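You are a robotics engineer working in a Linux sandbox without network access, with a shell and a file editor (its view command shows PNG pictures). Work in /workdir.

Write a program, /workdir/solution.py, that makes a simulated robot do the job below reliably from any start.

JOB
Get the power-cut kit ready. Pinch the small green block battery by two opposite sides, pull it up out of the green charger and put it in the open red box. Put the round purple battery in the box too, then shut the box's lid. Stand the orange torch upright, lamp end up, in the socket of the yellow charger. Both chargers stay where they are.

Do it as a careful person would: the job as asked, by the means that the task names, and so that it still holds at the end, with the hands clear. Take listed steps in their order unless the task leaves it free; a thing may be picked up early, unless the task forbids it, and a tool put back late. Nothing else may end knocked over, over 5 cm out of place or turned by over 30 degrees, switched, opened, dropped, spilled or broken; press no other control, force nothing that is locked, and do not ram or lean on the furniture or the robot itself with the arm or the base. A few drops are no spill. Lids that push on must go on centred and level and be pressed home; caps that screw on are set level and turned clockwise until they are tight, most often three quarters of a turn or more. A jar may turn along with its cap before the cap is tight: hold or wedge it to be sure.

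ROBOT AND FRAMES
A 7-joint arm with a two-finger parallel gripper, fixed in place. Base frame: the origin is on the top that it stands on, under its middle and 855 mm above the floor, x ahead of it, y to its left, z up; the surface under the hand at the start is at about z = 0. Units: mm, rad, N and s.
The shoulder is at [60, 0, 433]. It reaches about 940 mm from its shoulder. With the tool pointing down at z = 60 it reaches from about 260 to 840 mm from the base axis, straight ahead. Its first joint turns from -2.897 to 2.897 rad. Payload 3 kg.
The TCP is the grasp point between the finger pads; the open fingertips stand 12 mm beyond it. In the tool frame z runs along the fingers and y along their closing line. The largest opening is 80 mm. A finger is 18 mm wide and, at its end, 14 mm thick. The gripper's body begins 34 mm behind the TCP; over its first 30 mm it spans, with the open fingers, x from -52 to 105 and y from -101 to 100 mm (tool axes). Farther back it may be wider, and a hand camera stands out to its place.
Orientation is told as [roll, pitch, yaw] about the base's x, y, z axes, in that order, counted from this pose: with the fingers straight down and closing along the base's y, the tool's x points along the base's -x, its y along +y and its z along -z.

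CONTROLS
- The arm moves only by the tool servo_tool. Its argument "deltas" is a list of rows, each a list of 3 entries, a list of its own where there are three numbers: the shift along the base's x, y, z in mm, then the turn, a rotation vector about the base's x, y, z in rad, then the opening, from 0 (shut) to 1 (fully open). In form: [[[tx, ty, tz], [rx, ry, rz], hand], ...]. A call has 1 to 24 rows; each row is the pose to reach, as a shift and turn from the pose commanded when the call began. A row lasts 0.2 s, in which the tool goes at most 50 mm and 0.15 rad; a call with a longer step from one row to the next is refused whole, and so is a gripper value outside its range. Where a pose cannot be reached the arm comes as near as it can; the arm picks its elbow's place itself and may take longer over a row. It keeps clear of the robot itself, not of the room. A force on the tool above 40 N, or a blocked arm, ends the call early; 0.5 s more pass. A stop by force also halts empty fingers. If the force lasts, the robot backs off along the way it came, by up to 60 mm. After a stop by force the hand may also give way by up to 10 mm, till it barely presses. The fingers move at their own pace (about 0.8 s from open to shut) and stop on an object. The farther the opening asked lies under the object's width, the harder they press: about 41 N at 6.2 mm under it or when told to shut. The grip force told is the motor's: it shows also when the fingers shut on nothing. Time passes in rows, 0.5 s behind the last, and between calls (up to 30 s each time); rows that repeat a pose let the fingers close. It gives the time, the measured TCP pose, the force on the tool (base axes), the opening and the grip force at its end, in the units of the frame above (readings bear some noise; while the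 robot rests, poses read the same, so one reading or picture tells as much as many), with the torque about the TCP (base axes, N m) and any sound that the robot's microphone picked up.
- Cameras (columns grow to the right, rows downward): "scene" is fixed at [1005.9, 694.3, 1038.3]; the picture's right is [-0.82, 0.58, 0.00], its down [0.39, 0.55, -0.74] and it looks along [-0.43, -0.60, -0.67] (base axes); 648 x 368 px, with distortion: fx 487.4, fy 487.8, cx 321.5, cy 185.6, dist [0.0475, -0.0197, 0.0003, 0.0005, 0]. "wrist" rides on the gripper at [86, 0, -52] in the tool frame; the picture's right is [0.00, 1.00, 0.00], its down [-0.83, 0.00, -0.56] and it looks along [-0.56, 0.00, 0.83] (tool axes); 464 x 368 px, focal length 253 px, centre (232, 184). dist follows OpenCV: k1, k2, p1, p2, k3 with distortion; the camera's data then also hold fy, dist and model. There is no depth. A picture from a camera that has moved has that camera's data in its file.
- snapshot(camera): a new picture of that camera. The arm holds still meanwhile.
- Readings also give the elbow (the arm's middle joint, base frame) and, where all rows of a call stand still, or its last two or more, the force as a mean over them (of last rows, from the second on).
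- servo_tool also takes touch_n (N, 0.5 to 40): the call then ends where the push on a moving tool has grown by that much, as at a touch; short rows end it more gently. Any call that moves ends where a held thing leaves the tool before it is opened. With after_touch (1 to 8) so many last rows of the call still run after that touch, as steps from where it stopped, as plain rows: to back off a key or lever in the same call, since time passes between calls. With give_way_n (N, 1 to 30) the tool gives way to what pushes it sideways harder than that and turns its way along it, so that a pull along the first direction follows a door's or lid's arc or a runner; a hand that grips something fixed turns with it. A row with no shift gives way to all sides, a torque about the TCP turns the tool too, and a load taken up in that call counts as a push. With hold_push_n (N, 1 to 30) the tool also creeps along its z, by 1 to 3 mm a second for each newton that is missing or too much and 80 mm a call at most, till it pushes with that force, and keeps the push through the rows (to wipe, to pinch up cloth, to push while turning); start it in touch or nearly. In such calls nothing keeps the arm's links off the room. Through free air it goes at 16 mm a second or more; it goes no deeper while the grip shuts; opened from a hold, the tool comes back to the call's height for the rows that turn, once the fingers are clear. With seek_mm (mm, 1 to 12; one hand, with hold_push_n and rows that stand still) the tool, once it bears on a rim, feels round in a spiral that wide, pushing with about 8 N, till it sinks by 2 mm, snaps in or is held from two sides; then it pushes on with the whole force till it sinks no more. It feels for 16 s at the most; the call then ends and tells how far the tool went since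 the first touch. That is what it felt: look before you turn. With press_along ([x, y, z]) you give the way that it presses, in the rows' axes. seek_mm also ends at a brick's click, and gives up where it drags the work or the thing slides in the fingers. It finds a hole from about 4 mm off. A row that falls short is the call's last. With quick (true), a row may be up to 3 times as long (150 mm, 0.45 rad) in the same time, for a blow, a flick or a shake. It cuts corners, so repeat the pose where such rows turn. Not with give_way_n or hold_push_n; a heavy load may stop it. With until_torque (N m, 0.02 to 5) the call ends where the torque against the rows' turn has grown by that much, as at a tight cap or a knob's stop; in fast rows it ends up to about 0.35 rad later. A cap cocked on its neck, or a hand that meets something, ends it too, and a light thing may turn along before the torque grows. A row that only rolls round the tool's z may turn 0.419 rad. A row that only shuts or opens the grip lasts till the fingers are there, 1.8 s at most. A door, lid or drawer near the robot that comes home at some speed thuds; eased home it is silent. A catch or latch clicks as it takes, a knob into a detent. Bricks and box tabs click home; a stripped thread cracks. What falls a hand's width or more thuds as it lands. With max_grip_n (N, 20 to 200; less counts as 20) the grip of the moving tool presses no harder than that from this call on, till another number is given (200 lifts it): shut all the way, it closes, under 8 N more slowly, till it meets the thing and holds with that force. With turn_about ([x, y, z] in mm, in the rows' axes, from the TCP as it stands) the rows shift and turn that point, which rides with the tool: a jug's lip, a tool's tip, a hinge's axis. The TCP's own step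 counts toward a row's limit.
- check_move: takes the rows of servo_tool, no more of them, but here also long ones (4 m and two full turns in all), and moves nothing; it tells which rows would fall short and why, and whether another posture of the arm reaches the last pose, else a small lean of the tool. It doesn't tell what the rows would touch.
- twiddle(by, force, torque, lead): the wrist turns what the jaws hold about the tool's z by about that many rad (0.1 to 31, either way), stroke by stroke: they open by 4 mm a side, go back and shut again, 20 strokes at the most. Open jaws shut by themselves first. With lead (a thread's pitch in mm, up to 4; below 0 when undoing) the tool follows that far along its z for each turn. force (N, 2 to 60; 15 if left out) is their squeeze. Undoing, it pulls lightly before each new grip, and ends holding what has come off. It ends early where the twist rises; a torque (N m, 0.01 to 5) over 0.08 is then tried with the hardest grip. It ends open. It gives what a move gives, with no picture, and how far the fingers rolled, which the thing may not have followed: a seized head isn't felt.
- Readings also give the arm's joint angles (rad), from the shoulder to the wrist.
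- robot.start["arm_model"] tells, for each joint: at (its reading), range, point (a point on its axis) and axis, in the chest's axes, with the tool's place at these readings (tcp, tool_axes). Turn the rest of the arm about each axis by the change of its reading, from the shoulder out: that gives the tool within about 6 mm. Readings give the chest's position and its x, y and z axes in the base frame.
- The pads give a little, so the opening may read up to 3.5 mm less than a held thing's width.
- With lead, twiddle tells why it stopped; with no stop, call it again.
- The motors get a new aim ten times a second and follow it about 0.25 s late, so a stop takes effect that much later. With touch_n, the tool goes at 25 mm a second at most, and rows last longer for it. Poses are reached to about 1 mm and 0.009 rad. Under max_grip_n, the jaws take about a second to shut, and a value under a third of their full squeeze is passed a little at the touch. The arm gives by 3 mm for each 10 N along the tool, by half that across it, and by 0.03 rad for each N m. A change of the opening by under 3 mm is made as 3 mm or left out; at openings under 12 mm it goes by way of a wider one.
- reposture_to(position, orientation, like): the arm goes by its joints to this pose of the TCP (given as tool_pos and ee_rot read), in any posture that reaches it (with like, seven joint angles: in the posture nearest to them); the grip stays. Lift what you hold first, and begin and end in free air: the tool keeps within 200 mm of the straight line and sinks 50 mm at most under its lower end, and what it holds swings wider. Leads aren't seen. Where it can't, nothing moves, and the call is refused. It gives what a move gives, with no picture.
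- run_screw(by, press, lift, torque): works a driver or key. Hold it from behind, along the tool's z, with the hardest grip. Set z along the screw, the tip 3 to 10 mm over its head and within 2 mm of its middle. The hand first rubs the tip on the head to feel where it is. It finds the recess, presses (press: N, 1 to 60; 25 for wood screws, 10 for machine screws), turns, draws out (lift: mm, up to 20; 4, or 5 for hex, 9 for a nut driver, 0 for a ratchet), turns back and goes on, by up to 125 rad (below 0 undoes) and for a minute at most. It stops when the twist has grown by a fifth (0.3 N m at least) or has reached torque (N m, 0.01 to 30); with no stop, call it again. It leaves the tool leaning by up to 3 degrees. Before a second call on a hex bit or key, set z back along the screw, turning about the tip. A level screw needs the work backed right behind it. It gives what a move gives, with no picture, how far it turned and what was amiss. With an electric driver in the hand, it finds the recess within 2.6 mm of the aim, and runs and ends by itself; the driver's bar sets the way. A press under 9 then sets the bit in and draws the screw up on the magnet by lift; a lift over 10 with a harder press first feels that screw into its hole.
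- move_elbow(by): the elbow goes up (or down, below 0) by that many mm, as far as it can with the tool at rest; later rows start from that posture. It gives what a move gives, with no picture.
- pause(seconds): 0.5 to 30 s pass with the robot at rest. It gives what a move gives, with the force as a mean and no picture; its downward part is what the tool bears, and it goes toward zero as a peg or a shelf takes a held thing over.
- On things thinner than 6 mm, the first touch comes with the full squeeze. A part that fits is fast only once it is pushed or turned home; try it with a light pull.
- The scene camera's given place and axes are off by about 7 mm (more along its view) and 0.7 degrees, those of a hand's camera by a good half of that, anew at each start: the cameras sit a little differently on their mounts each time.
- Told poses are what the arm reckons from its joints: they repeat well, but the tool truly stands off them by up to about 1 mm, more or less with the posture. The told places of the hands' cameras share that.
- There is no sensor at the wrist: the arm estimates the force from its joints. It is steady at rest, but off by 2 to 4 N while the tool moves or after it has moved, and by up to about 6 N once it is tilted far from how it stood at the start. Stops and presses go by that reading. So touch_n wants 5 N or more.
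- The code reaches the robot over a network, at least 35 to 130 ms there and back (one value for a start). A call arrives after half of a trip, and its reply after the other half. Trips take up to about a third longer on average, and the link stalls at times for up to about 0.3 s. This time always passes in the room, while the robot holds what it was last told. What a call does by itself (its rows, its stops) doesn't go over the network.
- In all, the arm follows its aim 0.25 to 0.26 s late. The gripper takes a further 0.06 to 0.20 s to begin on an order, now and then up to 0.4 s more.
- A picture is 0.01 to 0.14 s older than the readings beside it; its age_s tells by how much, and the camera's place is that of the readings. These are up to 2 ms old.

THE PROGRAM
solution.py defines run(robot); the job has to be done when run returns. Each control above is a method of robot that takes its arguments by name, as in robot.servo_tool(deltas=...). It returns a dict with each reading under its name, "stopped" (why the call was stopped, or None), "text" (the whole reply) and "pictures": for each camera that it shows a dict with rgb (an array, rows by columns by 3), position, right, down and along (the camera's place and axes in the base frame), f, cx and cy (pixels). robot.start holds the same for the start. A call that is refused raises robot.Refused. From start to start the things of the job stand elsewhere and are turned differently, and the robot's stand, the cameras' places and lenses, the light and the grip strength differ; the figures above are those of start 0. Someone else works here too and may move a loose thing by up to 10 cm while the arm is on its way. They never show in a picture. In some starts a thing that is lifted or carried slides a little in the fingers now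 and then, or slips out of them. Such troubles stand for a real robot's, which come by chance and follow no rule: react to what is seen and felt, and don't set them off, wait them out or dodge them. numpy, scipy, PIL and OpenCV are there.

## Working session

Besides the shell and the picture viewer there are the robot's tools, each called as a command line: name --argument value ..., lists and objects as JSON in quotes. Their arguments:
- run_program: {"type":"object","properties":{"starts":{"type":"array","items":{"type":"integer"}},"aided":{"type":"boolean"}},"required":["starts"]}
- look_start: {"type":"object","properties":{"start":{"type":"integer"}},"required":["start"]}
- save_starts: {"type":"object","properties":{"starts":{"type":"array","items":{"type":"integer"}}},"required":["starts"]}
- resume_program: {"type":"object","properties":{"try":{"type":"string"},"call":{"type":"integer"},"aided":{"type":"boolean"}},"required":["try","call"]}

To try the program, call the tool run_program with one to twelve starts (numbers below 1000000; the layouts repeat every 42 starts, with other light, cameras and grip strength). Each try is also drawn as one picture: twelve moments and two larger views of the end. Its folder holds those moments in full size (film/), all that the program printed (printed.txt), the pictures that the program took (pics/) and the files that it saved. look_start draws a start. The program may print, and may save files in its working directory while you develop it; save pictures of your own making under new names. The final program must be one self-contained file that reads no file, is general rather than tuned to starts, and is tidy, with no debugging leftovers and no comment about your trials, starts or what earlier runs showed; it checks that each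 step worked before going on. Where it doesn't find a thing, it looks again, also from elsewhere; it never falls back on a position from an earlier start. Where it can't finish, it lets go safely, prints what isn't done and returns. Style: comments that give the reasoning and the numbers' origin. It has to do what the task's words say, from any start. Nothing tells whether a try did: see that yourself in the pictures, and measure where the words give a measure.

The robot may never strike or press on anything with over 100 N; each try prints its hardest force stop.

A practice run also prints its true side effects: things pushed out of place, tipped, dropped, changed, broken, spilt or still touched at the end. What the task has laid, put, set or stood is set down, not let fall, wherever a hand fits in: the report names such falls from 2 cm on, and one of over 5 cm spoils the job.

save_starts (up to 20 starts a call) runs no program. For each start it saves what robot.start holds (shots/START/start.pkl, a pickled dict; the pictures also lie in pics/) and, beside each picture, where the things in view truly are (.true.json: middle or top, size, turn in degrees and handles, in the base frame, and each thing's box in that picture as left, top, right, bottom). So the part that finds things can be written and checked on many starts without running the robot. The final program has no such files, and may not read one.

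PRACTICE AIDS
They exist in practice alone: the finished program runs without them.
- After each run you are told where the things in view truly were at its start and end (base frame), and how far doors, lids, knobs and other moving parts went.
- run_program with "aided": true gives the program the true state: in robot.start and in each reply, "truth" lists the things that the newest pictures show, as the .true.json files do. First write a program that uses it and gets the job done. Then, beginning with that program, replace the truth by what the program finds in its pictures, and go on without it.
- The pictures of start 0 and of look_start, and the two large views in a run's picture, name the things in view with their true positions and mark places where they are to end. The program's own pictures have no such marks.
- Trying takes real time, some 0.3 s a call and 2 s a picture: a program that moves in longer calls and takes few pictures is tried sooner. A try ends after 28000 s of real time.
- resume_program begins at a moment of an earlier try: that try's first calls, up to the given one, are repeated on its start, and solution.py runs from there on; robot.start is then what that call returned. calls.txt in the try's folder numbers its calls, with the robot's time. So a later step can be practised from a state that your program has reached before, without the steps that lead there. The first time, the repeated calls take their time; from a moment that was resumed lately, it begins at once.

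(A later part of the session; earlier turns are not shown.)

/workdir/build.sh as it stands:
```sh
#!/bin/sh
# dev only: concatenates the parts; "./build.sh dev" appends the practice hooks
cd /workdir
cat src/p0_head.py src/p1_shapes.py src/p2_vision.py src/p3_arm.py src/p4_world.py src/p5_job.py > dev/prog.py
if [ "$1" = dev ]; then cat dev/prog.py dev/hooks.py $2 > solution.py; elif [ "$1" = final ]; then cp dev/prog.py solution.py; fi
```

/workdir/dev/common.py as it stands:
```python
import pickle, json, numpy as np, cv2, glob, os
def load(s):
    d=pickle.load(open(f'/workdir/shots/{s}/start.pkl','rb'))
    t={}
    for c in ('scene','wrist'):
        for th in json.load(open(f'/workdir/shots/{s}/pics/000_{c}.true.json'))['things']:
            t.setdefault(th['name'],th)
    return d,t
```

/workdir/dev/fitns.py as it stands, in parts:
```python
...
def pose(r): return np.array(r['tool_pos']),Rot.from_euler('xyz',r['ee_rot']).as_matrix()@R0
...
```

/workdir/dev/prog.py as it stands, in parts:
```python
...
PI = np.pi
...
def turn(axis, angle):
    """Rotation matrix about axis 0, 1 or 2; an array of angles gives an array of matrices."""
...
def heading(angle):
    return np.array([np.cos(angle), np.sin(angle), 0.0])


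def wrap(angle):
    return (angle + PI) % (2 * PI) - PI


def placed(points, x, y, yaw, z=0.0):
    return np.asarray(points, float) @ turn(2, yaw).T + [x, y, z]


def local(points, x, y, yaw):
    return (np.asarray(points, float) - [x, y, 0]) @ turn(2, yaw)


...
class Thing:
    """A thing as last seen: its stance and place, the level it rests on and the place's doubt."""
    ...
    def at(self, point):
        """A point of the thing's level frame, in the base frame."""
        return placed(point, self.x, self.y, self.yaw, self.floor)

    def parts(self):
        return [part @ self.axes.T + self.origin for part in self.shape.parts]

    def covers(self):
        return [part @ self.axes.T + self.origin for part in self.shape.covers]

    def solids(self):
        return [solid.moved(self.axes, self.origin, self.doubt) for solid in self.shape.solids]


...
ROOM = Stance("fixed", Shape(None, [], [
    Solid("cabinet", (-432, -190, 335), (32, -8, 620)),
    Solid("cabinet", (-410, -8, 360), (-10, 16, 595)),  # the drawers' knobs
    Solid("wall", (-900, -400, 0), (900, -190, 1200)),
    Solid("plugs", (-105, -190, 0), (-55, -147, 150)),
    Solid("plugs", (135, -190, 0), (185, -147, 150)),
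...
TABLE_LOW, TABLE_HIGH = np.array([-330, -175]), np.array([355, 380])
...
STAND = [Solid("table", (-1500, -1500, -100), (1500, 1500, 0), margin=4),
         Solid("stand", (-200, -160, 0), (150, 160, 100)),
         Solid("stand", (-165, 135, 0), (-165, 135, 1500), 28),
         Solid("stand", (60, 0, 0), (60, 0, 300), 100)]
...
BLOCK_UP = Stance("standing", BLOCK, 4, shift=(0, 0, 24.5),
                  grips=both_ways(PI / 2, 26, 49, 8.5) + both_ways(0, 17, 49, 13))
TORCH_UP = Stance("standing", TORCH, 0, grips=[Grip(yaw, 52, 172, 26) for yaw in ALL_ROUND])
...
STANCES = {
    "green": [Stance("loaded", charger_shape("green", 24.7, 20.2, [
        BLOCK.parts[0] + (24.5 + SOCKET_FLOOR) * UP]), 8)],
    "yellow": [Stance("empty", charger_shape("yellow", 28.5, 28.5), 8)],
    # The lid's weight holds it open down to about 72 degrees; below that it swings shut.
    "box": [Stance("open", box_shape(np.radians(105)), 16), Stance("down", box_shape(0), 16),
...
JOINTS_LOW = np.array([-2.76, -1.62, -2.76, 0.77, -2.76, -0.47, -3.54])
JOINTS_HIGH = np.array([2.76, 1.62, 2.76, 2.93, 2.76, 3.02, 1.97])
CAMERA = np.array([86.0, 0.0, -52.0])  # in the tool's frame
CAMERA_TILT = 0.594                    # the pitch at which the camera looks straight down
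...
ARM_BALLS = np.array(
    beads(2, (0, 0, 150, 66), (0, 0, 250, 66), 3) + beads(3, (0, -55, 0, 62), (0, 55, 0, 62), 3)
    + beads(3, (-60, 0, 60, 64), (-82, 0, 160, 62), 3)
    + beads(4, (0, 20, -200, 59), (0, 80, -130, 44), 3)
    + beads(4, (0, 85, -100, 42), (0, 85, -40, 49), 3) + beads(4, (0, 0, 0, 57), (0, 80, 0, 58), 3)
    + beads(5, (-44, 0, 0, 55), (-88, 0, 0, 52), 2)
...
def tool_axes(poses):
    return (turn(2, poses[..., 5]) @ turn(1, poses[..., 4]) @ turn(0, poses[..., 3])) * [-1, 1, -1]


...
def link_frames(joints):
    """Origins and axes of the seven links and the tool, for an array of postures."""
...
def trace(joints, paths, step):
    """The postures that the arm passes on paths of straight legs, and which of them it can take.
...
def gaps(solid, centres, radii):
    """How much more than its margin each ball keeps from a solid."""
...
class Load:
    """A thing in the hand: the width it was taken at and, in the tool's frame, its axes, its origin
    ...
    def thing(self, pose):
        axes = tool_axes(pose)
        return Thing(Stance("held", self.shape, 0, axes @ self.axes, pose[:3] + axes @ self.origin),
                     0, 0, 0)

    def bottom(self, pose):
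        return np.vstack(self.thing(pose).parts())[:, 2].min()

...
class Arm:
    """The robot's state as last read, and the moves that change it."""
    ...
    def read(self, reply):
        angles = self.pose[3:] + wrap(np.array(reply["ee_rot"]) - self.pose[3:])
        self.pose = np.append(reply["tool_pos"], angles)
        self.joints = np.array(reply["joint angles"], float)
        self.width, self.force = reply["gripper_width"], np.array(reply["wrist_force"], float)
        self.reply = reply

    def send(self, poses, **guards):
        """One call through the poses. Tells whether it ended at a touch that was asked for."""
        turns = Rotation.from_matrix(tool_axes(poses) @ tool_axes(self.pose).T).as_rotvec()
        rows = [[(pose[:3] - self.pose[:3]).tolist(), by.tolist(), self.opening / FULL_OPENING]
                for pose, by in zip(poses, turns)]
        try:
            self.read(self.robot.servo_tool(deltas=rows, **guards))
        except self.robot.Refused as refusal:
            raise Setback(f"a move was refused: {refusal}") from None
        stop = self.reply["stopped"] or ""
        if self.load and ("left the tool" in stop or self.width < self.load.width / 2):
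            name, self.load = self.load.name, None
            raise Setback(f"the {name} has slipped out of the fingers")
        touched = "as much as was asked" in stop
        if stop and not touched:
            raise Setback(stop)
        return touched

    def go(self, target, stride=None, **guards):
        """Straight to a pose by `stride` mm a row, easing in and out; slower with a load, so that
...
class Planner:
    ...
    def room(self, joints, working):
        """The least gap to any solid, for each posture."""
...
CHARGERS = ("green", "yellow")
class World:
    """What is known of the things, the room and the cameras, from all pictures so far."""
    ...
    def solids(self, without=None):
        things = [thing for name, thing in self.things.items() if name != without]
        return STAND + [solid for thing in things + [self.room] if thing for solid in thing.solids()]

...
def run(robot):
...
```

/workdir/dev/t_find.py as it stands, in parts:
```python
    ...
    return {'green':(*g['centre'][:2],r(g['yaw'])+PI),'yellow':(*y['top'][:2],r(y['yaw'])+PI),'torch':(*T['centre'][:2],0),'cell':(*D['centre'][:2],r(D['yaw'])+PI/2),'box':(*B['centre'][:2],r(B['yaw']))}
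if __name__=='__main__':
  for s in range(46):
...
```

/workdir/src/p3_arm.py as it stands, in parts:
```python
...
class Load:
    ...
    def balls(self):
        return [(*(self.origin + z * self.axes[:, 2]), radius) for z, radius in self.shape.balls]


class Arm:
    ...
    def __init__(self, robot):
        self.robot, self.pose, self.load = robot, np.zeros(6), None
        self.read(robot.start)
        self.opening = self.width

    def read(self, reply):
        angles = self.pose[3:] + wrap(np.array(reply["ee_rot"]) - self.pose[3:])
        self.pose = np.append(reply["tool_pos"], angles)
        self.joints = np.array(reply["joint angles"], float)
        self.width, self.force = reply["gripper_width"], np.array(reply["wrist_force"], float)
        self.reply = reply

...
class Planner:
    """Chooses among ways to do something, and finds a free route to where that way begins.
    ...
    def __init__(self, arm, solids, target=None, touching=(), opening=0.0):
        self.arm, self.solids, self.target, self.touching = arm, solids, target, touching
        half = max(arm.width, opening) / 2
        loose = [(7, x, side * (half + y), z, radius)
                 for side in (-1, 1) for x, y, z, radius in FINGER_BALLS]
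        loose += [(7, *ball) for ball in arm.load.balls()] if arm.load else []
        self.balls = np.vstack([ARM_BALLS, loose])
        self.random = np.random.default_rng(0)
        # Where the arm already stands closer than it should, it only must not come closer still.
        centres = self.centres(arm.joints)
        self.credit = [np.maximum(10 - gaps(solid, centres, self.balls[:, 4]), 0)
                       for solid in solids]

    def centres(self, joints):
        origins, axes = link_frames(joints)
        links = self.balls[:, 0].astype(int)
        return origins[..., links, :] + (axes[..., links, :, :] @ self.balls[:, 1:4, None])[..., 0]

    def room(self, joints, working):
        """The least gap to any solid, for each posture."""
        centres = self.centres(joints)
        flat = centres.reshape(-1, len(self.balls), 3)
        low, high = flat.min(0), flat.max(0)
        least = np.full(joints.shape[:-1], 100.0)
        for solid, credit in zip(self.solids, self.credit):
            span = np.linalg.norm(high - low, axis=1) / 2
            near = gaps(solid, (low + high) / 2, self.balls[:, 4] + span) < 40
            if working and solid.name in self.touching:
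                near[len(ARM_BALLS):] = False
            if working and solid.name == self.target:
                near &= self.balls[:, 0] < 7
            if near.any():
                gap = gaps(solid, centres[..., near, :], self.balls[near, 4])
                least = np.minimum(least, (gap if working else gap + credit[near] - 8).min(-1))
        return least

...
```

run_program --starts '[2]' --aided true

```text
start 2: the program ran to its end; ended at 6 s after 8 calls; force stops 0; side effects: none; picture: runs/007_start2/film.png
truly, at the start (base frame, mm): charged spare battery middle [550.0, -220.0, 38.0], turned -180.0 degrees; lunch box middle [479.0, 37.0, 22.0], turned -46.0 degrees; torch battery middle [641.0, -119.0, 16.0], turned -15.0 degrees; second lunch box lid middle [560.0, 114.0, 110.0], turned to 105.0 degrees (shut 0.0, open 105.0); orange torch middle [739.0, 30.0, 86.0], turned -76.0 degrees; torch charger cradle top [790.0, -220.0, 13.0], turned -180.0 degrees; spares cabinet bulbs drawer middle [520.0, -293.0, 375.0], slid to 0.0 (shut 0.0, open 120.0); spares cabinet plugs drawer middle [520.0, -293.0, 443.0], slid to 0.0 (shut 0.0, open 120.0); torch charger middle [790.0, -203.0, 17.0], turned -180.0 degrees; spares cabinet tape drawer middle [407.0, -293.0, 375.0], slid to 0.0 (shut 0.0, open 120.0); battery charger middle [550.0, -203.0, 17.0], turned -180.0 degrees; spares cabinet hooks drawer middle [407.0, -293.0, 443.0], slid to 0.0 (shut 0.0, open 120.0); torch charger plug middle [710.0, -388.0, 125.0], turned -180.0 degrees; torch charger cord middle [737.0, -335.0, 22.0]
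truly, at the end (base frame, mm): charged spare battery middle [550.0, -220.0, 38.0], turned -180.0 degrees; lunch box middle [479.0, 37.0, 22.0], turned -46.0 degrees; torch battery middle [641.0, -119.0, 16.0], turned -15.0 degrees; second lunch box lid middle [560.0, 114.0, 110.0], turned to 105.0 degrees (shut 0.0, open 105.0); orange torch middle [739.0, 30.0, 86.0], turned -76.0 degrees; torch charger cradle top [790.0, -220.0, 13.0], turned -180.0 degrees; spares cabinet bulbs drawer middle [520.0, -293.0, 375.0], slid to 0.0 (shut 0.0, open 120.0); spares cabinet plugs drawer middle [520.0, -293.0, 443.0], slid to 0.0 (shut 0.0, open 120.0); torch charger middle [790.0, -203.0, 17.0], turned -180.0 degrees; spares cabinet tape drawer middle [407.0, -293.0, 375.0], slid to 0.0 (shut 0.0, open 120.0); battery charger middle [550.0, -203.0, 17.0], turned -180.0 degrees; spares cabinet hooks drawer middle [407.0, -293.0, 443.0], slid to 0.0 (shut 0.0, open 120.0); torch charger plug middle [710.0, -388.0, 125.0], turned -180.0 degrees; torch charger cord middle [737.0, -335.0, 22.0]
truly, parts that move: second lunch box lid turns from 0 (shut) to 105 (open) degrees: 105 at the start, 105 to 105 on the way, 105 at the end; spares cabinet bulbs drawer slides from 0 (shut) to 120 (open) mm: 0 at the start, 0 to 0 on the way, 0 at the end; spares cabinet plugs drawer slides from 0 (shut) to 120 (open) mm: 0 at the start, 0 to 0 on the way, 0 at the end; spares cabinet tape drawer slides from 0 (shut) to 120 (open) mm: 0 at the start, 0 to 0 on the way, 0 at the end; spares cabinet hooks drawer slides from 0 (shut) to 120 (open) mm: 0 at the start, 0 to 0 on the way, 0 at the end
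 torch(-4.5,-2.0,0) d12; cell(-7.7,-3.2,-0) d12
        cal [ 0.  -0.  -0.8] [ 0.01 -0.04 -0.01] [('y', False)] green(0.8,2.8,-1) d32; yellow(-5.4,-5.2,-0) d10
finding the chargers: a move was refused: 1.00125 is not a number from 0 to 1
   [0] scene: box(2.7,1.8,-0) d30; yellow(5.6,-0.1,3) d31; green(0.8,2.8,-1) d32; torch(2.9,2.3,0) d30; cell(-0.4,5.1,12) d30
   [0] wrist: box(-7.4,3.3,-1) d27; yellow(-5.5,-5.2,-0) d12; torch(-4.7,-2.1,0) d12; cell(-7.9,-3.3,-0) d12
        cal [ 0.  -0.1 -0.9] [ 0.02 -0.04 -0.01] [('y', False)] green(0.8,2.8,-1) d32; yellow(-5.5,-5.3,-0) d10
finding the chargers: a move was refused: 1.00125 is not a number from 0 to 1
   [0] scene: box(2.7,1.8,-0) d30; yellow(5.6,-0.1,3) d31; green(0.8,2.8,-1) d32; torch(3.1,2.3,0) d30; cell(-0.4,5.1,12) d30
   [0] wrist: box(-7.5,3.3,-1) d27; yellow(-5.6,-5.3,-0) d12; torch(-4.8,-2.1,0) d12; cell(-8.0,-3.3,-0) d12
        cal [ 0.  -0.1 -1. ] [ 0.03 -0.05 -0.02] [('y', False)] green(0.8,2.8,-1) d32; yellow(-5.7,-5.3,-0) d10
finding the chargers: a move was refused: 1.00125 is not a number from 0 to 1
   [0] scene: box(2.7,1.8,-0) d30; yellow(5.6,-0.1,3) d31; green(0.8,2.8,-1) d32; torch(3.1,2.3,0) d30; cell(-0.5,5.1,12) d30
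   [0] wrist: box(-7.6,3.3,-1) d27; yellow(-5.8,-5.4,-0) d12; torch(-4.9,-2.2,0) d12; cell(-8.2,-3.4,-0) d12
        cal [ 0.  -0.2 -1.1] [ 0.04 -0.06 -0.02] [('y', False)] green(0.8,2.8,-1) d32; yellow(-5.8,-5.4,-0) d10
finding the chargers: a move was refused: 1.00125 is not a number from 0 to 1
   [0] scene: box(2.7,1.8,-0) d30; yellow(5.6,-0.1,3) d31; green(0.8,2.8,-1) d32; torch(3.0,2.2,0) d30; cell(-0.4,5.1,12) d30
   [0] wrist: box(-7.7,3.3,-1) d27; yellow(-5.9,-5.4,-0) d12; torch(-5.0,-2.2,0) d12; cell(-8.4,-3.5,-0) d12
        cal [ 0.  -0.2 -1.2] [ 0.05 -0.07 -0.02] [('y', False)] green(0.8,2.8,-1) d32; yellow(-6.0,-5.5,-0) d10
finding the chargers: a move was refused: 1.00125 is not a number from 0 to 1
   [0] scene: box(2.7,1.8,-0) d30; yellow(5.6,-0.1,3) d31; green(0.8,2.8,-1) d32; torch(2.3,1.6,0) d30; cell(-0.5,5.1,12) d30
   [0] wrist: box(-7.9,3.3,-1) d27; yellow(-6.1,-5.5,-0) d12; torch(-5.1,-2.2,0) d12; cell(-8.5,-3.5,-0) d12
        cal [ 0.  -0.3 -1.3] [ 0.06 -0.08 -0.02] [('y', False)] green(0.8,2.8,-1) d32; yellow(-6.1,-5.5,-0) d10
finding the chargers: a move was refused: 1.00125 is not a number from 0 to 1
Not done: finding the chargers, the block battery in the box, the round battery in the box, the lid shut, the torch in its charger
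cpu 5
```

```bash
cd /workdir; sed -i 's/        self.opening = self.width$/        self.opening = FULL_OPENING/' src/p3_arm.py; ./build.sh dev
```

```text
(no output)
```

run_program --starts '[2]' --aided true

```text
start 2: the program ran to its end; ended at 32 s after 26 calls; force stops 0; side effects: full battery is still touched; picture: runs/008_start2/film.png
truly, at the start (base frame, mm): charged spare battery middle [550.0, -220.0, 38.0], turned -180.0 degrees; lunch box middle [479.0, 37.0, 22.0], turned -46.0 degrees; torch battery middle [641.0, -119.0, 16.0], turned -15.0 degrees; second lunch box lid middle [560.0, 114.0, 110.0], turned to 105.0 degrees (shut 0.0, open 105.0); orange torch middle [739.0, 30.0, 86.0], turned -76.0 degrees; torch charger cradle top [790.0, -220.0, 13.0], turned -180.0 degrees; spares cabinet bulbs drawer middle [520.0, -293.0, 375.0], slid to 0.0 (shut 0.0, open 120.0); spares cabinet plugs drawer middle [520.0, -293.0, 443.0], slid to 0.0 (shut 0.0, open 120.0); torch charger middle [790.0, -203.0, 17.0], turned -180.0 degrees; spares cabinet tape drawer middle [407.0, -293.0, 375.0], slid to 0.0 (shut 0.0, open 120.0); battery charger middle [550.0, -203.0, 17.0], turned -180.0 degrees; spares cabinet hooks drawer middle [407.0, -293.0, 443.0], slid to 0.0 (shut 0.0, open 120.0); torch charger plug middle [710.0, -388.0, 125.0], turned -180.0 degrees; torch charger cord middle [737.0, -335.0, 22.0]
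truly, at the end (base frame, mm): charged spare battery middle [549.0, -220.0, 82.0], turned -180.0 degrees; lunch box middle [479.0, 37.0, 22.0], turned -46.0 degrees; torch battery middle [641.0, -119.0, 16.0], turned -15.0 degrees; second lunch box lid middle [560.0, 114.0, 110.0], turned to 105.0 degrees (shut 0.0, open 105.0); orange torch middle [739.0, 30.0, 86.0], turned -76.0 degrees; torch charger cradle top [790.0, -220.0, 13.0], turned -180.0 degrees; battery charger middle [550.0, -203.0, 17.0], turned 180.0 degrees; battery charger cord middle [498.0, -332.0, 22.0]; battery charger plug middle [470.0, -388.0, 125.0], turned -180.0 degrees; torch charger cord middle [737.0, -335.0, 22.0]; torch charger middle [790.0, -203.0, 17.0], turned -180.0 degrees; spares cabinet bulbs drawer middle [520.0, -293.0, 375.0], slid to 0.0 (shut 0.0, open 120.0); spares cabinet tape drawer middle [407.0, -293.0, 375.0], slid to 0.0 (shut 0.0, open 120.0); spares cabinet hooks drawer middle [407.0, -293.0, 443.0], slid to 0.0 (shut 0.0, open 120.0); spares cabinet washers drawer middle [294.0, -293.0, 375.0], slid to 0.0 (shut 0.0, open 120.0); spares cabinet found keys drawer middle [294.0, -293.0, 443.0], slid to 0.0 (shut 0.0, open 120.0)
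truly, parts that move: second lunch box lid turns from 0 (shut) to 105 (open) degrees: 105 at the start, 105 to 105 on the way, 105 at the end; spares cabinet bulbs drawer slides from 0 (shut) to 120 (open) mm: 0 at the start, 0 to 0 on the way, 0 at the end; spares cabinet plugs drawer slides from 0 (shut) to 120 (open) mm: 0 at the start, 0 to 0 on the way, 0 at the end; spares cabinet tape drawer slides from 0 (shut) to 120 (open) mm: 0 at the start, 0 to 0 on the way, 0 at the end; spares cabinet hooks drawer slides from 0 (shut) to 120 (open) mm: 0 at the start, 0 to 0 on the way, 0 at the end; spares cabinet washers drawer slides from 0 (shut) to 120 (open) mm: 0 at the start, 0 to 0 on the way, 0 at the end; spares cabinet found keys drawer slides from 0 (shut) to 120 (open) mm: 0 at the start, 0 to 0 on the way, 0 at the end
7  0.13 -0.17] [('g', True), ('y', True)] green(-1.3,-0.6,0) d2; yellow(0.7,-1.5,0) d2
   [10] t16 [ 650 -162  228] [-0.    0.6   1.26] q[-0.3  0.5  0.2  1.9 -0.8  1.  -0.9] w42.0 F[ 2.  0. -0.]  
   [11] t18 [ 683 -111  200] [0.   0.65 1.42] q[-0.2  0.7  0.2  1.8 -0.9  1.  -0.8] w42.0 F[ 2. -1. -1.]  
   [12] t20 [ 571 -184  112] [0.   0.69 1.57] q[-0.3  0.6  0.   2.1 -1.3  0.7 -0.6] w42.0 F[1. 0. 1.]  
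   [13] t21 [ 548 -220  104] [-0.    0.7   1.57] q[-0.3  0.6 -0.   2.2 -1.4  0.7 -0.6] w42.0 F[ 2.  1. -1.]  
   [14] wrist: green(-0.2,-2.7,-0) d2
        cal [2.8 2.7 3.9] [-0.08 -0.05 -0.28] [('g', False)] green(-1.1,-0.9,0) d2; yellow(0.8,-1.2,0) d2
   [15] t23 [ 549 -221  104] [0.   0.7  1.57] q[-0.3  0.6 -0.   2.2 -1.4  0.7 -0.6] w42.0 F[ 1.  1. -1.]  
   [16] t26 [ 550 -221   53] [0.   0.7  1.58] q[-0.3  0.8 -0.   2.1 -1.5  0.6 -0.5] w42.0 F[ 0. -1.  0.]  
   [17] t28 [ 550 -221   53] [0.   0.7  1.58] q[-0.3  0.8 -0.   2.1 -1.5  0.6 -0.5] w26.0 F[ 0. -1.  0.]  
   [18] t30 [ 549 -221   98] [0.   0.7  1.58] q[-0.3  0.6 -0.   2.1 -1.4  0.6 -0.6] w26.0 F[ 0. -0. -0.]  
   [19] scene: box(1.0,-0.7,-0) d10; yellow(1.9,-2.5,-2) d11; torch(0.1,-0.7,0) d10; cell(-0.4,1.0,6) d10
the block battery in the box: the arm finds no free way
   [20] scene: box(0.8,-0.7,-0) d10; yellow(1.5,-2.7,-2) d11; torch(0.6,-0.2,0) d10; cell(-0.2,0.9,5) d10
the block battery in the box: the arm finds no free way
   [21] scene: box(0.9,-0.6,-1) d10; yellow(1.3,-2.4,1) d11; torch(0.5,-0.2,0) d10; cell(-3.2,2.0,15) d10
the block battery in the box: the arm finds no free way
   [22] scene: box(0.8,-0.5,-1) d10; yellow(1.2,-2.5,-3) d11; torch(0.1,-0.6,0) d10; cell(-1.1,1.4,7) d10
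the block battery in the box: the arm finds no free way
   [23] scene: box(0.6,-0.4,-0) d10; yellow(2.4,-2.5,1) d11; torch(0.6,-0.2,0) d10; cell(-3.4,1.9,18) d10
the block battery in the box: the arm finds no free way
   [24] scene: box(0.6,-0.6,-1) d10; yellow(1.1,-2.3,0) d11; torch(0.7,-0.2,0) d10; cell(-2.2,2.2,10) d10
the block battery in the box: the arm finds no free way
   [25] scene: box(0.7,-0.5,-1) d10; yellow(1.2,-2.0,0) d11; torch(0.7,-0.2,0) d10; cell(-3.7,1.9,19) d10
the block battery in the box: the arm finds no free way
   [26] scene: box(1.0,-0.7,-0) d10; yellow(2.7,-2.8,-5) d12; torch(1.0,0.6,0) d10; cell(-1.2,1.2,4) d10
the block battery in the box: the arm finds no free way
Not done: the block battery in the box, the round battery in the box, the lid shut, the torch in its charger
cpu 4
```

```bash
cd /workdir/dev; head -30 ../runs/008_start2/printed.txt | cut -c1-220; cat > fake.py <<'EOF'
"""Geometry-only stand-in for the robot: tests the planner and job logic on all layouts."""
import sys,time,io,contextlib
import prog as P
from prog import *
from common import load
r=np.radians
class FView:
    def __init__(s,cam,pose,mount,doubt): s.cam,s.pose,s.mount,s.doubt=cam,pose,mount,doubt
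class Fake:
    class Refused(Exception): pass
    def __init__(s,start,seed=None,verbose=False):
        d,t=load(start);s.verbose=verbose
        g=t['charged spare battery'];y=t['torch charger cradle'];T=t['orange torch'];D=t['torch battery'];B=t['lunch box']
        yaw=r(g['yaw'])+PI
        s.T={'green':Thing(STANCES['green'][0],*g['centre'][:2],yaw,doubt=0),'yellow':Thing(STANCES['yellow'][0],*y['top'][:2],yaw,doubt=0),
          'torch':Thing(TORCH_UP,*T['centre'][:2],0,doubt=0),'cell':Thing(STANCES['cell'][0],*D['centre'][:2],r(D['yaw'])+PI/2,doubt=0),
          'box':Thing(STANCES['box'][0],*B['centre'][:2],r(B['yaw']),doubt=0),'block':Thing(BLOCK_UP,*g['centre'][:2],yaw,13,doubt=0)}
        s.room=Thing(ROOM,*g['centre'][:2],yaw,doubt=0)
        s.q=np.array(d['joint angles'],float);s.pose=np.r_[d['tool_pos'],d['ee_rot']];s.w=80.;s.held=None;s.t=0;s.n=0;s.pics=0
        s.hits=set();s.rng=np.random.default_rng(seed);s.events=[]
        s.start=s.reply()
    def free(s,name,th):
        p=local(th.place,s.room.x,s.room.y,s.room.yaw)[:2]
        m=90 if name=='box' else 35
        if (p<TABLE_LOW+m).any() or (p>TABLE_HIGH-m).any(): return False
        pts=np.vstack(th.parts()+th.covers()+[th.at([[0,0,20]])])
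        sol=[x for n,o in s.T.items() if n!=name for x in o.solids()]+s.room.solids()+STAND[1:]
        if min((gaps(x,pts,0)+x.margin).min() for x in sol)<6: return False
        for n,o in s.T.items():
            if n!=name:
                if min((gaps(x,np.vstack(o.parts()+o.covers()),0)+x.margin).min() for x in th.solids())<6: return False
        inbox=lambda b,p:(np.abs(local(p,b.x,b.y,b.yaw)[:2])<[105,69]).all()
        if name=='box': return not any(inbox(th,o.place) for n,o in s.T.items() if n!='box')
        return not inbox(s.T['box'],th.place)
    def shove(s,name,dist=100,stance=None,around=None,turn_by=0.5):
        o=s.T.get(name)
        for _ in range(300):
            p=(o.place if around is None else around)+heading(s.rng.uniform(0,7))*s.rng.uniform(.3,1)*dist
            st=stance or o.stance
            th=Thing(st,*p[:2],((o.yaw if o else 0)+s.rng.uniform(-turn_by,turn_by))*bool(st.turns),doubt=0)
            if s.free(name,th): s.T[name]=th;s.events.append(f'{name}->{st.name} {np.round(p[:2])} {np.degrees(th.yaw):.0f}');return True
    def reply(s,**k):
        return dict(tool_pos=s.pose[:3].copy(),ee_rot=wrap(s.pose[3:]),gripper_width=s.w,wrist_force=[0,0,0],clock=s.t,**{'joint angles':s.q.copy(),'stopped':None,**k})
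    def snapshot(s,camera): s.pics+=1;s.n+=1;return s.reply()
    def check(s):
        o,a=link_frames(s.q);L=ARM_BALLS[:,0].astype(int);c=o[L]+(a[L]@ARM_BALLS[:,1:4,None])[...,0]
        for x in [x for t in s.T.values() for x in t.solids()]+s.room.solids()+STAND:
            g=gaps(x,c,ARM_BALLS[:,4])+x.margin
            if g.min()<-3 and s.n>1: s.hits.add((x.name,int(L[g.argmin()]),s.n))
        if (s.q<JOINTS_LOW-.1).any() or (s.q>JOINTS_HIGH+.1).any(): s.hits.add(('limit',s.n))
    def floor(s,name,p):
        b=s.T['box'];y=s.T['yellow']
        if name=='torch' and np.linalg.norm(p[:2]-y.place[:2])<4: return 13.
        return 4.5 if (np.abs(local(p,b.x,b.y,b.yaw)[:2])<[105,69]).all() else 0.
    def on_row(s): return None
    def servo_tool(s,deltas,touch_n=None):
        assert 1<=len(deltas)<=24;s.n+=1;s.t+=.7
        p0=s.pose.copy();R0=tool_axes(p0);k={}
        for sh,rv,h in deltas:
            R=Rotation.from_rotvec(rv).as_matrix()@R0
            e=Rotation.from_matrix(R*[-1,1,-1]).as_euler('xyz');new=np.r_[p0[:3]+sh,s.pose[3:]+wrap(e-s.pose[3:])]
            assert np.linalg.norm(new[:3]-s.pose[:3])<=50 and Rotation.from_matrix(R@tool_axes(s.pose).T).magnitude()<=.15 and 0<=h<=1
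            stop=False
            if s.held:
                th=s.held.thing(new);pen=s.floor(s.held.name,th.origin)-s.held.bottom(new)
                if pen>0 and touch_n: new[2]+=pen;stop=True
                elif pen>1: s.hits.add(('load in floor',s.n))
            b=s.T['box'];lp=local(new[:3],b.x,b.y,b.yaw)
            if s.w<5 and abs(lp[0])<60 and b.stance.name!='down' and 20<lp[1]<60 and 150<lp[2]<190 and local(s.pose[:3],b.x,b.y,b.yaw)[1]>lp[1]:
                s.T['box']=Thing(STANCES['box'][1],b.x,b.y,b.yaw,doubt=0)
            if touch_n and b.stance.name=='down' and abs(lp[0])<60 and abs(lp[1])<69 and lp[2]<87: new[2]=87;stop=True;k['heard']='click';s.shut=True
            q,ok=trace(s.q[None],np.array([[s.pose,new]]),60);s.q=q[0,-1];s.pose=new;s.t+=.2
            if not ok.all(): s.hits.add(('unreached',s.n))
            s.check()
            if stop: k['stopped']='as much as was asked';break
            ev=s.on_row()
            if ev: k['stopped']=ev;break
        h=deltas[-1][2]*80
        if s.held and h>s.w:
            th=s.held.thing(s.pose);ac=th.axes@s.held.stance.axes[0];st=s.held.stance
            if s.held.name=='torch' and th.axes[2,2]>.97: st=TORCH_UP
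            c=th.origin-placed(st.shift,0,0,np.arctan2(ac[1],ac[0]))
            s.T[s.held.name]=Thing(st,*c[:2],np.arctan2(ac[1],ac[0])*bool(st.turns),s.floor(s.held.name,th.origin),doubt=0);s.held=None
        if not s.held:
            s.w=h
            if h==0:
                for n in('block','cell','torch'):
                    th=s.T.get(n)
                    for g in (th.stance.grips if th else ()):
                        if np.linalg.norm(th.at([g.along,0,0])[:2]-s.pose[:2])<6 and s.pose[2]<th.floor+g.top and abs(wrap(th.yaw+g.yaw-s.pose[5]))<.14:
                            s.held=Load(n,th,s.pose,g.width);s.w=g.width;del s.T[n];break
        if s.verbose: print('  ',s.n,np.round(s.pose[:3]),np.round(s.pose[3:],2),np.round(s.q,1),s.w,k)
        return s.reply(**k)
def take(w,camera,reply=None):
    if reply is None: w.robot.snapshot(camera)
    return FView(camera,w.robot.pose.copy(),w.mounts[camera],w.doubts[camera])
def search(w,view,name,known):
    th=w.robot.T.get(name)
    if th is None or (name=='block' and th.floor==13): return None
    if name in('block','cell') and th.floor==4.5 and w.robot.T['box'].stance.name=='down': return None
    if view.cam=='wrist':
        c=(th.at([0,0,20])-view.pose[:3])@tool_axes(view.pose)-CAMERA;c=turn(1,CAMERA_TILT)@c
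        if c[2]<10 or abs(c[0])>.75*c[2] or abs(c[1])>.9*c[2]: return None
    return Thing(th.stance,th.x,th.y,th.yaw,th.floor,view.doubt+1)
def calw(w,view,seen):
    for n in CHARGERS:
        if n in seen: w.sightings.append((view,n,0,0))
    w.doubts['wrist']=max(1.5,10-2*len(w.sightings))
def cals(w,view): w.doubts['scene']=8.
def ml(w,view,load,pose):
    if w.robot.held: load.axes,load.origin=w.robot.held.axes,w.robot.held.origin
    return True
World.take,World.search,World.calibrate_wrist,World.calibrate_scene,World.measure_load=take,search,calw,cals,ml
def trial(f,label):
    t0=time.time();out=io.StringIO()
    if f.verbose: P.run(f)
    else:
        with contextlib.redirect_stdout(out): P.run(f)
    L=out.getvalue().strip().split('\n');u=list(dict.fromkeys(L))
    good=all(n in f.T for n in('block','cell','torch')) and f.T['block'].floor==4.5==f.T['cell'].floor and f.T['torch'].floor==13 and getattr(f,'shut',0)
    print(label,'OK ' if good else 'BAD',f'{f.t:.0f}s {f.n}c {f.pics}p cpu{time.time()-t0:.0f}',sorted(f.hits,key=str)[:5] or '',f.events or '',' | '.join(x[-70:] for x in u if x!='Done.'),flush=True)
    return good
if __name__=='__main__':
    ss=[int(a) for a in sys.argv[1:] if a!='v'] or range(42)
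    for s in ss: trial(Fake(s,verbose='v' in sys.argv),s)
EOF
export OMP_NUM_THREADS=1 OPENBLAS_NUM_THREADS=1; (python fake.py $(seq 0 20) > f1.txt 2>&1 &  python fake.py $(seq 21 41) > f2.txt 2>&1; wait); cat f1.txt f2.txt | cut -c1-200
```

```text
   [0] scene: box(2.8,1.7,-0) d30; yellow(5.6,-0.1,3) d31; green(2.1,2.9,2) d32; torch(3.2,2.3,0) d30; cell(-0.5,5.1,13) d30
   [0] wrist: box(-7.1,2.9,-0) d27; yellow(-5.3,-4.6,-0) d12; torch(-4.3,-2.0,0) d12; cell(-7.4,-2.9,-0) d12
        cal [ 0.   0.  -0.4] [-0.   -0.01 -0.  ] [('y', False)] green(2.1,2.9,2) d32; yellow(-5.2,-4.9,-0) d10
   [1] t3 [643 -90 198] [ 0.   -0.1  -0.33] q[-0.3  0.5  0.2  2.1 -0.2  0.4  0.3] w80.1 F[-0.  2.  1.]  
   [2] wrist: yellow(-3.9,-3.2,0) d11; green(-8.0,-1.9,-1) d19; torch(-0.7,2.2,0) d11; cell(-6.4,-1.2,-1) d11
        cal [-1.1  0.6  2.1] [-0.14  0.01  0.02] [('y', False)] green(-8.0,-1.9,-1) d19; yellow(-2.7,-4.9,0) d8
   [3] t6 [ 634 -106  207] [-0.   -0.1  -1.29] q[-0.1  0.4 -0.1  2.1 -0.1  0.5  1.2] w80.1 F[-0.  2. -0.]  
   [4] wrist: yellow(-2.4,-1.2,-0) d9; green(-5.3,0.3,-0) d9; cell(-4.5,1.1,-0) d9
        cal [0.7 3.  3.6] [-0.12  0.04 -0.01] [('g', True), ('y', True)] green(-2.6,-1.3,-0) d4; yellow(0.3,-3.1,0) d4
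   [5] t9 [629 -68 301] [ 0.    0.23 -0.07] q[-0.3  0.4  0.2  1.9 -0.1  1.1  0. ] w80.1 F[ 0.  0. -1.]  
   [6] t11 [740 -75 241] [0.   0.28 0.1 ] q[-0.2  0.8  0.2  1.3 -0.2  1.3 -0.1] w80.1 F[-2.  0. -1.]  
   [7] t14 [ 650 -162  228] [-0.    0.6   1.26] q[-0.3  0.5  0.2  1.9 -0.8  1.  -0.9] w80.1 F[ 2.  0. -0.]  
   [8] wrist: yellow(2.5,-1.7,-0) d5; green(-0.1,0.3,-0) d5; cell(1.1,1.7,1) d5
        cal [1.5 2.1 4. ] [-0.17  0.13 -0.17] [('g', True), ('y', True)] green(-1.3,-0.6,0) d2; yellow(0.7,-1.5,0) d2
   [10] t16 [ 650 -162  228] [-0.    0.6   1.26] q[-0.3  0.5  0.2  1.9 -0.8  1.  -0.9] w42.0 F[ 2.  0. -0.]  
   [11] t18 [ 683 -111  200] [0.   0.65 1.42] q[-0.2  0.7  0.2  1.8 -0.9  1.  -0.8] w42.0 F[ 2. -1. -1.]  
   [12] t20 [ 571 -184  112] [0.   0.69 1.57] q[-0.3  0.6  0.   2.1 -1.3  0.7 -0.6] w42.0 F[1. 0. 1.]  
   [13] t21 [ 548 -220  104] [-0.    0.7   1.57] q[-0.3  0.6 -0.   2.2 -1.4  0.7 -0.6] w42.0 F[ 2.  1. -1.]  
   [14] wrist: green(-0.2,-2.7,-0) d2
        cal [2.8 2.7 3.9] [-0.08 -0.05 -0.28] [('g', False)] green(-1.1,-0.9,0) d2; yellow(0.8,-1.2,0) d2
   [15] t23 [ 549 -221  104] [0.   0.7  1.57] q[-0.3  0.6 -0.   2.2 -1.4  0.7 -0.6] w42.0 F[ 1.  1. -1.]  
   [16] t26 [ 550 -221   53] [0.   0.7  1.58] q[-0.3  0.8 -0.   2.1 -1.5  0.6 -0.5] w42.0 F[ 0. -1.  0.]  
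   [17] t28 [ 550 -221   53] [0.   0.7  1.58] q[-0.3  0.8 -0.   2.1 -1.5  0.6 -0.5] w26.0 F[ 0. -1.  0.]  
   [18] t30 [ 549 -221   98] [0.   0.7  1.58] q[-0.3  0.6 -0.   2.1 -1.4  0.6 -0.6] w26.0 F[ 0. -0. -0.]  
   [19] scene: box(1.0,-0.7,-0) d10; yellow(1.9,-2.5,-2) d11; torch(0.1,-0.7,0) d10; cell(-0.4,1.0,6) d10
the block battery in the box: the arm finds no free way
   [20] scene: box(0.8,-0.7,-0) d10; yellow(1.5,-2.7,-2) d11; torch(0.6,-0.2,0) d10; cell(-0.2,0.9,5) d10
the block battery in the box: the arm finds no free way
   [21] scene: box(0.9,-0.6,-1) d10; yellow(1.3,-2.4,1) d11; torch(0.5,-0.2,0) d10; cell(-3.2,2.0,15) d10
the block battery in the box: the arm finds no free way
0 BAD 25s 18c 4p cpu1   the block battery in the box: the arm finds no free way | , the round battery in the box, the lid shut, the torch in its charger
1 BAD 61s 39c 8p cpu2   the round battery in the box: the arm finds no free way | : the round battery in the box, the lid shut, the torch in its charger
2 BAD 24s 18c 4p cpu12   the block battery in the box: the arm finds no free way | , the round battery in the box, the lid shut, the torch in its charger
3 BAD 22s 17c 4p cpu10   the block battery in the box: the arm finds no free way | , the round battery in the box, the lid shut, the torch in its charger
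4 BAD 31s 21c 4p cpu15   the block battery in the box: the arm finds no free way | , the round battery in the box, the lid shut, the torch in its charger
5 BAD 56s 36c 8p cpu3   the round battery in the box: the arm finds no free way | : the round battery in the box, the lid shut, the torch in its charger
6 BAD 34s 29c 13p cpu2   the block battery in the box: the arm finds no free way | , the round battery in the box, the lid shut, the torch in its charger
7 BAD 28s 20c 4p cpu1   the block battery in the box: the arm finds no free way | , the round battery in the box, the lid shut, the torch in its charger
8 BAD 54s 35c 8p cpu2   the round battery in the box: the arm finds no free way | : the round battery in the box, the lid shut, the torch in its charger
9 BAD 66s 46c 17p cpu27   the round battery in the box: the arm finds no free way | : the round battery in the box, the lid shut, the torch in its charger
10 BAD 30s 26c 13p cpu2   the block battery in the box: the arm finds no free way | , the round battery in the box, the lid shut, the torch in its charger
11 BAD 130s 72c 18p cpu25   the torch in its charger: the arm finds no free way | Not done: the torch in its charger
12 BAD 26s 19c 4p cpu1   the block battery in the box: the arm finds no free way | , the round battery in the box, the lid shut, the torch in its charger
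13 BAD 194s 117c 38p cpu9   the torch in its charger: the torch is not where it was | Not done: the torch in its charger
14 BAD 53s 35c 8p cpu2   the round battery in the box: the arm finds no free way | : the round battery in the box, the lid shut, the torch in its charger
15 BAD 27s 19c 4p cpu1   the block battery in the box: the arm finds no free way | , the round battery in the box, the lid shut, the torch in its charger
16 BAD 25s 17c 4p cpu1   the block battery in the box: the arm finds no free way | , the round battery in the box, the lid shut, the torch in its charger
17 BAD 25s 23c 13p cpu1   the block battery in the box: the arm finds no free way | , the round battery in the box, the lid shut, the torch in its charger
18 BAD 22s 16c 4p cpu1   the block battery in the box: the arm finds no free way | , the round battery in the box, the lid shut, the torch in its charger
19 BAD 25s 23c 13p cpu1   the block battery in the box: the arm finds no free way | , the round battery in the box, the lid shut, the torch in its charger
20 BAD 28s 19c 4p cpu1   the block battery in the box: the arm finds no free way | , the round battery in the box, the lid shut, the torch in its charger
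21 BAD 64s 43c 17p cpu4   the round battery in the box: the arm finds no free way | : the round battery in the box, the lid shut, the torch in its charger
22 BAD 23s 16c 4p cpu2   the block battery in the box: the arm finds no free way | , the round battery in the box, the lid shut, the torch in its charger
23 BAD 25s 23c 13p cpu2   the block battery in the box: the arm finds no free way | , the round battery in the box, the lid shut, the torch in its charger
24 BAD 26s 19c 4p cpu1   the block battery in the box: the arm finds no free way | , the round battery in the box, the lid shut, the torch in its charger
25 BAD 122s 68c 18p cpu33   the torch in its charger: the arm finds no free way | Not done: the torch in its charger
26 BAD 24s 17c 4p cpu11   the block battery in the box: the arm finds no free way | , the round battery in the box, the lid shut, the torch in its charger
27 BAD 100s 70c 20p cpu6   the lid shut: the arm finds no free way | Not done: the lid shut, the torch in its charger
28 BAD 31s 26c 13p cpu52   the block battery in the box: the arm finds no free way | , the round battery in the box, the lid shut, the torch in its charger
29 BAD 24s 16c 4p cpu1   the block battery in the box: the arm finds no free way | , the round battery in the box, the lid shut, the torch in its charger
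30 BAD 23s 16c 4p cpu1   the block battery in the box: the arm finds no free way | , the round battery in the box, the lid shut, the torch in its charger
31 BAD 26s 19c 4p cpu1   the block battery in the box: the arm finds no free way | , the round battery in the box, the lid shut, the torch in its charger
32 BAD 25s 18c 4p cpu1   the block battery in the box: the arm finds no free way | , the round battery in the box, the lid shut, the torch in its charger
33 BAD 26s 19c 4p cpu1   the block battery in the box: the arm finds no free way | , the round battery in the box, the lid shut, the torch in its charger
34 BAD 127s 69c 18p cpu45   the torch in its charger: the arm finds no free way | Not done: the torch in its charger
35 BAD 26s 19c 4p cpu1   the block battery in the box: the arm finds no free way | , the round battery in the box, the lid shut, the torch in its charger
36 BAD 22s 16c 4p cpu1   the block battery in the box: the arm finds no free way | , the round battery in the box, the lid shut, the torch in its charger
37 BAD 23s 16c 4p cpu2   the block battery in the box: the arm finds no free way | , the round battery in the box, the lid shut, the torch in its charger
38 BAD 25s 18c 4p cpu1   the block battery in the box: the arm finds no free way | , the round battery in the box, the lid shut, the torch in its charger
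39 BAD 25s 16c 4p cpu2   the block battery in the box: the arm finds no free way | , the round battery in the box, the lid shut, the torch in its charger
40 BAD 26s 23c 13p cpu2   the block battery in the box: the arm finds no free way | , the round battery in the box, the lid shut, the torch in its charger
41 BAD 127s 72c 18p cpu43   the torch in its charger: the arm finds no free way | Not done: the torch in its charger
```

```bash
cd /workdir; python - <<'EOF'
p='src/p3_arm.py';s=open(p).read()
s=s.replace("np.maximum(10 - gaps(solid, centres, self.balls[:, 4]), 0)","np.maximum(2 - gaps(solid, centres, self.balls[:, 4]), 0)")
s=s.replace("least = np.minimum(least, (gap if working else gap + credit[near] - 8).min(-1))","least = np.minimum(least, (gap if working else gap + credit[near]).min(-1))")
open(p,'w').write(s)
p='dev/fake.py';s=open(p).read()
s=s.replace("def trial(f,label):",'''_choose=Planner.choose
def worst(pl,post,working):
    c=pl.centres(post);out=[]
    for x,cr in zip(pl.solids,pl.credit):
        g=gaps(x,c,pl.balls[:,4])+(0 if working else cr)
        if working and x.name in pl.touching: g[...,len(ARM_BALLS):]=99
        if working and x.name==pl.target: g[...,pl.balls[:,0]==7]=99
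        i=np.unravel_index(g.argmin(),g.shape);out.append((g.min(),x.name,np.round(pl.balls[i[-1]]).astype(int).tolist(),i[0]))
    return min(out)
def choose(pl,ways,costs):
    try: return _choose(pl,ways,costs)
    except Setback:
        if DIAG and len(ways):
            a=pl.arm;ways=np.array(ways);n=len(ways)
            arr=trace(np.tile(a.joints,(n,1)),np.stack([np.tile(a.pose,(n,1)),ways[:,0]],1),40)[0][:,-1]
            post,ok=trace(arr,np.concatenate([ways[:,:1],ways],1),12)
            room=pl.room(post,True).min(1);lee=np.minimum(post-JOINTS_LOW,JOINTS_HIGH-post).min(1)
            sys.stderr.write(f'from {np.round(a.pose,1)} q {np.round(a.joints,1)} target {pl.target} load {a.load and a.load.name}\\n')
            for k in np.argsort(-np.minimum(room,100*lee.min(1))+100*~ok.all(1))[:DIAG]:
                w=worst(pl,post[k],True);sys.stderr.write(f'   {np.round(ways[k,-1],1)} ok{ok[k].all()} lee{lee[k].min():.2f}@{lee[k].argmin()+1} gap {w[0]:.0f} {w[1:]}\\n')
            raise SystemExit
        raise
DIAG=int(__import__('os').environ.get('DIAG',0))
Planner.choose=choose
np.set_printoptions(suppress=True,linewidth=200)
def trial(f,label):''')
s=s.replace("    for s in ss: trial(Fake(s,verbose='v' in sys.argv),s)","""    for s in ss:
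        try: trial(Fake(s,verbose='v' in sys.argv),s)
        except SystemExit: print('^',s,flush=True)""")
open(p,'w').write(s)
EOF
./build.sh; cd dev; export OMP_NUM_THREADS=1 OPENBLAS_NUM_THREADS=1; DIAG=3 python fake.py 0 1 2 3 5 6 7 10 11 17 27 2>&1 | cut -c1-200
```

```text
from [ 652.5 -159.7  228.8    0.     0.6    1.3] q [ 0.1  0.6 -0.2  1.9 -0.6  0.9 -1. ] target block load None
   [ 550.  -220.    51.1    0.    -0.3   -1.6] okTrue lee0.62@6 gap -10 ('torch', [7, 0, 70, -92, 34], np.int64(5))
   [ 550.  -220.    51.1    0.     0.3    1.6] okTrue lee0.65@6 gap -14 ('torch', [7, 0, -74, -92, 34], np.int64(2))
   [ 550.  -220.    51.8    0.     0.5    1.6] okTrue lee0.70@6 gap -20 ('torch', [7, 0, -74, -92, 34], np.int64(2))
^ 0
from [480.9  21.3 186.    0.    0.6   0. ] q [-0.   0.4  0.   2.2  0.   1.1  0. ] target cell load None
   [769.   32.   17.1   0.   -0.3   3.7] okTrue lee0.05@4 gap -5 ('torch', [4, 0, 80, 0, 58], np.int64(5))
   [769.   32.   16.    0.    0.    0.6] okTrue lee0.44@2 gap -9 ('torch', [4, 0, 80, 0, 58], np.int64(5))
   [769.   32.   17.1   0.    0.3   0.6] okTrue lee0.08@4 gap -13 ('torch', [4, 0, 80, 0, 58], np.int64(5))
^ 1
2 OK  152s 83c 20p cpu7   
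from [720.5 -51.5 206.4   0.    0.9   1.3] q [-0.   0.9  0.2  1.4 -1.   1.5 -0.7] target block load None
   [ 600.  -170.    51.1    0.    -0.3   -1.6] okTrue lee0.33@7 gap 5 ('cabinet', [4, 0, 0, 0, 57], np.int64(0))
   [ 600.  -170.    52.     0.     0.7    1.6] okTrue lee0.79@2 gap -47 ('cabinet', [3, 0, -55, 0, 62], np.int64(5))
   [ 600.  -170.    49.     0.     0.    -1.6] okTrue lee0.73@7 gap -50 ('cabinet', [3, 0, -55, 0, 62], np.int64(5))
^ 3
from [488.1  -8.2 186.    0.    0.6   2.6] q [ 0.6  0.3 -0.7  2.5 -2.3  0.2 -0.3] target cell load None
   [747.    2.   17.1   0.    0.3  -0.1] okTrue lee0.25@4 gap -33 ('lid', [7, 93, 0, -60, 24], np.int64(0))
   [747.    2.   16.    0.    0.   -0.1] okTrue lee0.48@2 gap -38 ('lid', [7, 93, 0, -60, 24], np.int64(2))
   [747.    2.   17.1   0.   -0.3  -0.1] okTrue lee0.52@2 gap -60 ('lid', [4, 0, 40, 0, 58], np.int64(5))
^ 5
from [ 600.  -170.    97.     0.     0.7    1.6] q [ 0.1  0.7 -0.3  2.1 -1.   0.5 -0.7] target None load block
   [430.7 -27.4  43.5   0.    0.7   0.9] okTrue lee0.53@4 gap -5 ('lid', [7, 0, 82, -54, 21], np.int64(6))
   [435.9   2.2  43.5   0.    0.7   0.9] okTrue lee0.56@4 gap -5 ('lid', [7, 0, 82, -54, 21], np.int64(6))
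   [441.2  31.7  43.5   0.    0.7   0.9] okTrue lee0.60@4 gap -5 ('lid', [7, 0, 82, -54, 21], np.int64(6))
^ 6
from [ 670.5 -101.5  206.4    0.     0.9    1.3] q [-0.3  0.8  0.5  1.6 -1.2  1.5 -0.6] target block load None
   [ 550.  -220.    51.1    0.    -0.3   -1.6] okTrue lee0.06@7 gap -12 ('cabinet', [4, 0, 0, 0, 57], np.int64(0))
   [ 550.  -220.    49.     0.     0.    -1.6] okTrue lee0.59@7 gap -59 ('cabinet', [3, -82, 0, 160, 62], np.int64(5))
   [ 550.  -220.    52.     0.     0.7    1.6] okTrue lee0.78@4 gap -65 ('cabinet', [3, 0, -55, 0, 62], np.int64(5))
^ 7
from [ 500.  -220.    97.     0.     0.7    1.6] q [ 0.1  0.6 -0.4  2.3 -1.4  0.4 -0.5] target None load block
   [306.5  17.   43.5   0.    0.7  -0.9] okTrue lee0.18@4 gap -5 ('lid', [7, 0, 82, -54, 21], np.int64(6))
   [334.9   7.2  43.5   0.    0.7  -0.9] okTrue lee0.27@4 gap -5 ('lid', [7, 0, 82, -54, 21], np.int64(6))
   [363.3  -2.5  43.5   0.    0.7  -0.9] okTrue lee0.35@4 gap -5 ('lid', [7, 0, 82, -54, 21], np.int64(6))
^ 10
11 OK  135s 76c 20p cpu5   
from [ 550.  -220.    97.     0.     0.7    1.6] q [ 0.2  0.7 -0.5  2.2 -1.2  0.4 -0.7] target None load block
   [348.2  34.2  43.5   0.    0.7  -0.8] okTrue lee0.31@4 gap -5 ('lid', [7, 0, 82, -54, 21], np.int64(6))
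   [377.3  27.   43.5   0.    0.7  -0.8] okTrue lee0.40@4 gap -5 ('lid', [7, 0, 82, -54, 21], np.int64(6))
   [406.4  19.7  43.5   0.    0.7  -0.8] okTrue lee0.49@4 gap -5 ('lid', [7, 0, 82, -54, 21], np.int64(6))
^ 17
from [415.7 139.1 312.8   0.    0.6   0.5] q [ 0.3  0.   0.1  2.3 -0.1  1.4 -0.1] target lid load None
   [473.6 118.  118.4   0.    0.3   0. ] okTrue lee-0.04@4 gap 42 ('lid', [5, -88, 0, 70, 49], np.int64(6))
   [467.4 119.8 118.4   0.    0.3   0.5] okTrue lee-0.04@4 gap 43 ('lid', [5, -88, 0, 70, 49], np.int64(6))
   [464.2 121.1 118.4   0.    0.3   1. ] okTrue lee-0.07@4 gap 47 ('lid', [5, -88, 0, 70, 49], np.int64(6))
^ 27
```

```bash
cd /workdir
cat dev/prog.py > solution.py; cat >> solution.py <<'EOF'
def run(robot):
    arm=Arm(robot)
    arm.go(np.array([520,100,300,0,0.3,0.4]))
    for d in (0.5,0.5,-1.2,0.1):
        q=arm.joints[None].copy();p=arm.pose.copy()
        for _ in range(10): q=trace(q+np.array([1,0,-1,0,0,0,0])*d/10,np.array([[p,p]]),10)[0][:,-1]
        t=arm.reply['clock']
        r=robot.reposture_to(position=p[:3].tolist(),orientation=wrap(p[3:]).tolist(),like=q[0].tolist()); arm.read(r)
        print(d,np.round(q[0],2),np.round(arm.joints-q[0],3),np.round(arm.pose-p,2),round(r['clock']-t,1),r['stopped'],r['elbow'])
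    print(r['text'][:600])
    for tgt in ([600,0,250,0,0,0],[450,150,300,0,0.5,1.2]):
        q=trace(arm.joints[None],np.array([[arm.pose,tgt]]),20)[0][0,-1]; arm.go(np.array(tgt,float)); print(np.round(arm.joints-q,3))
EOF
```

```text
(no output)
```

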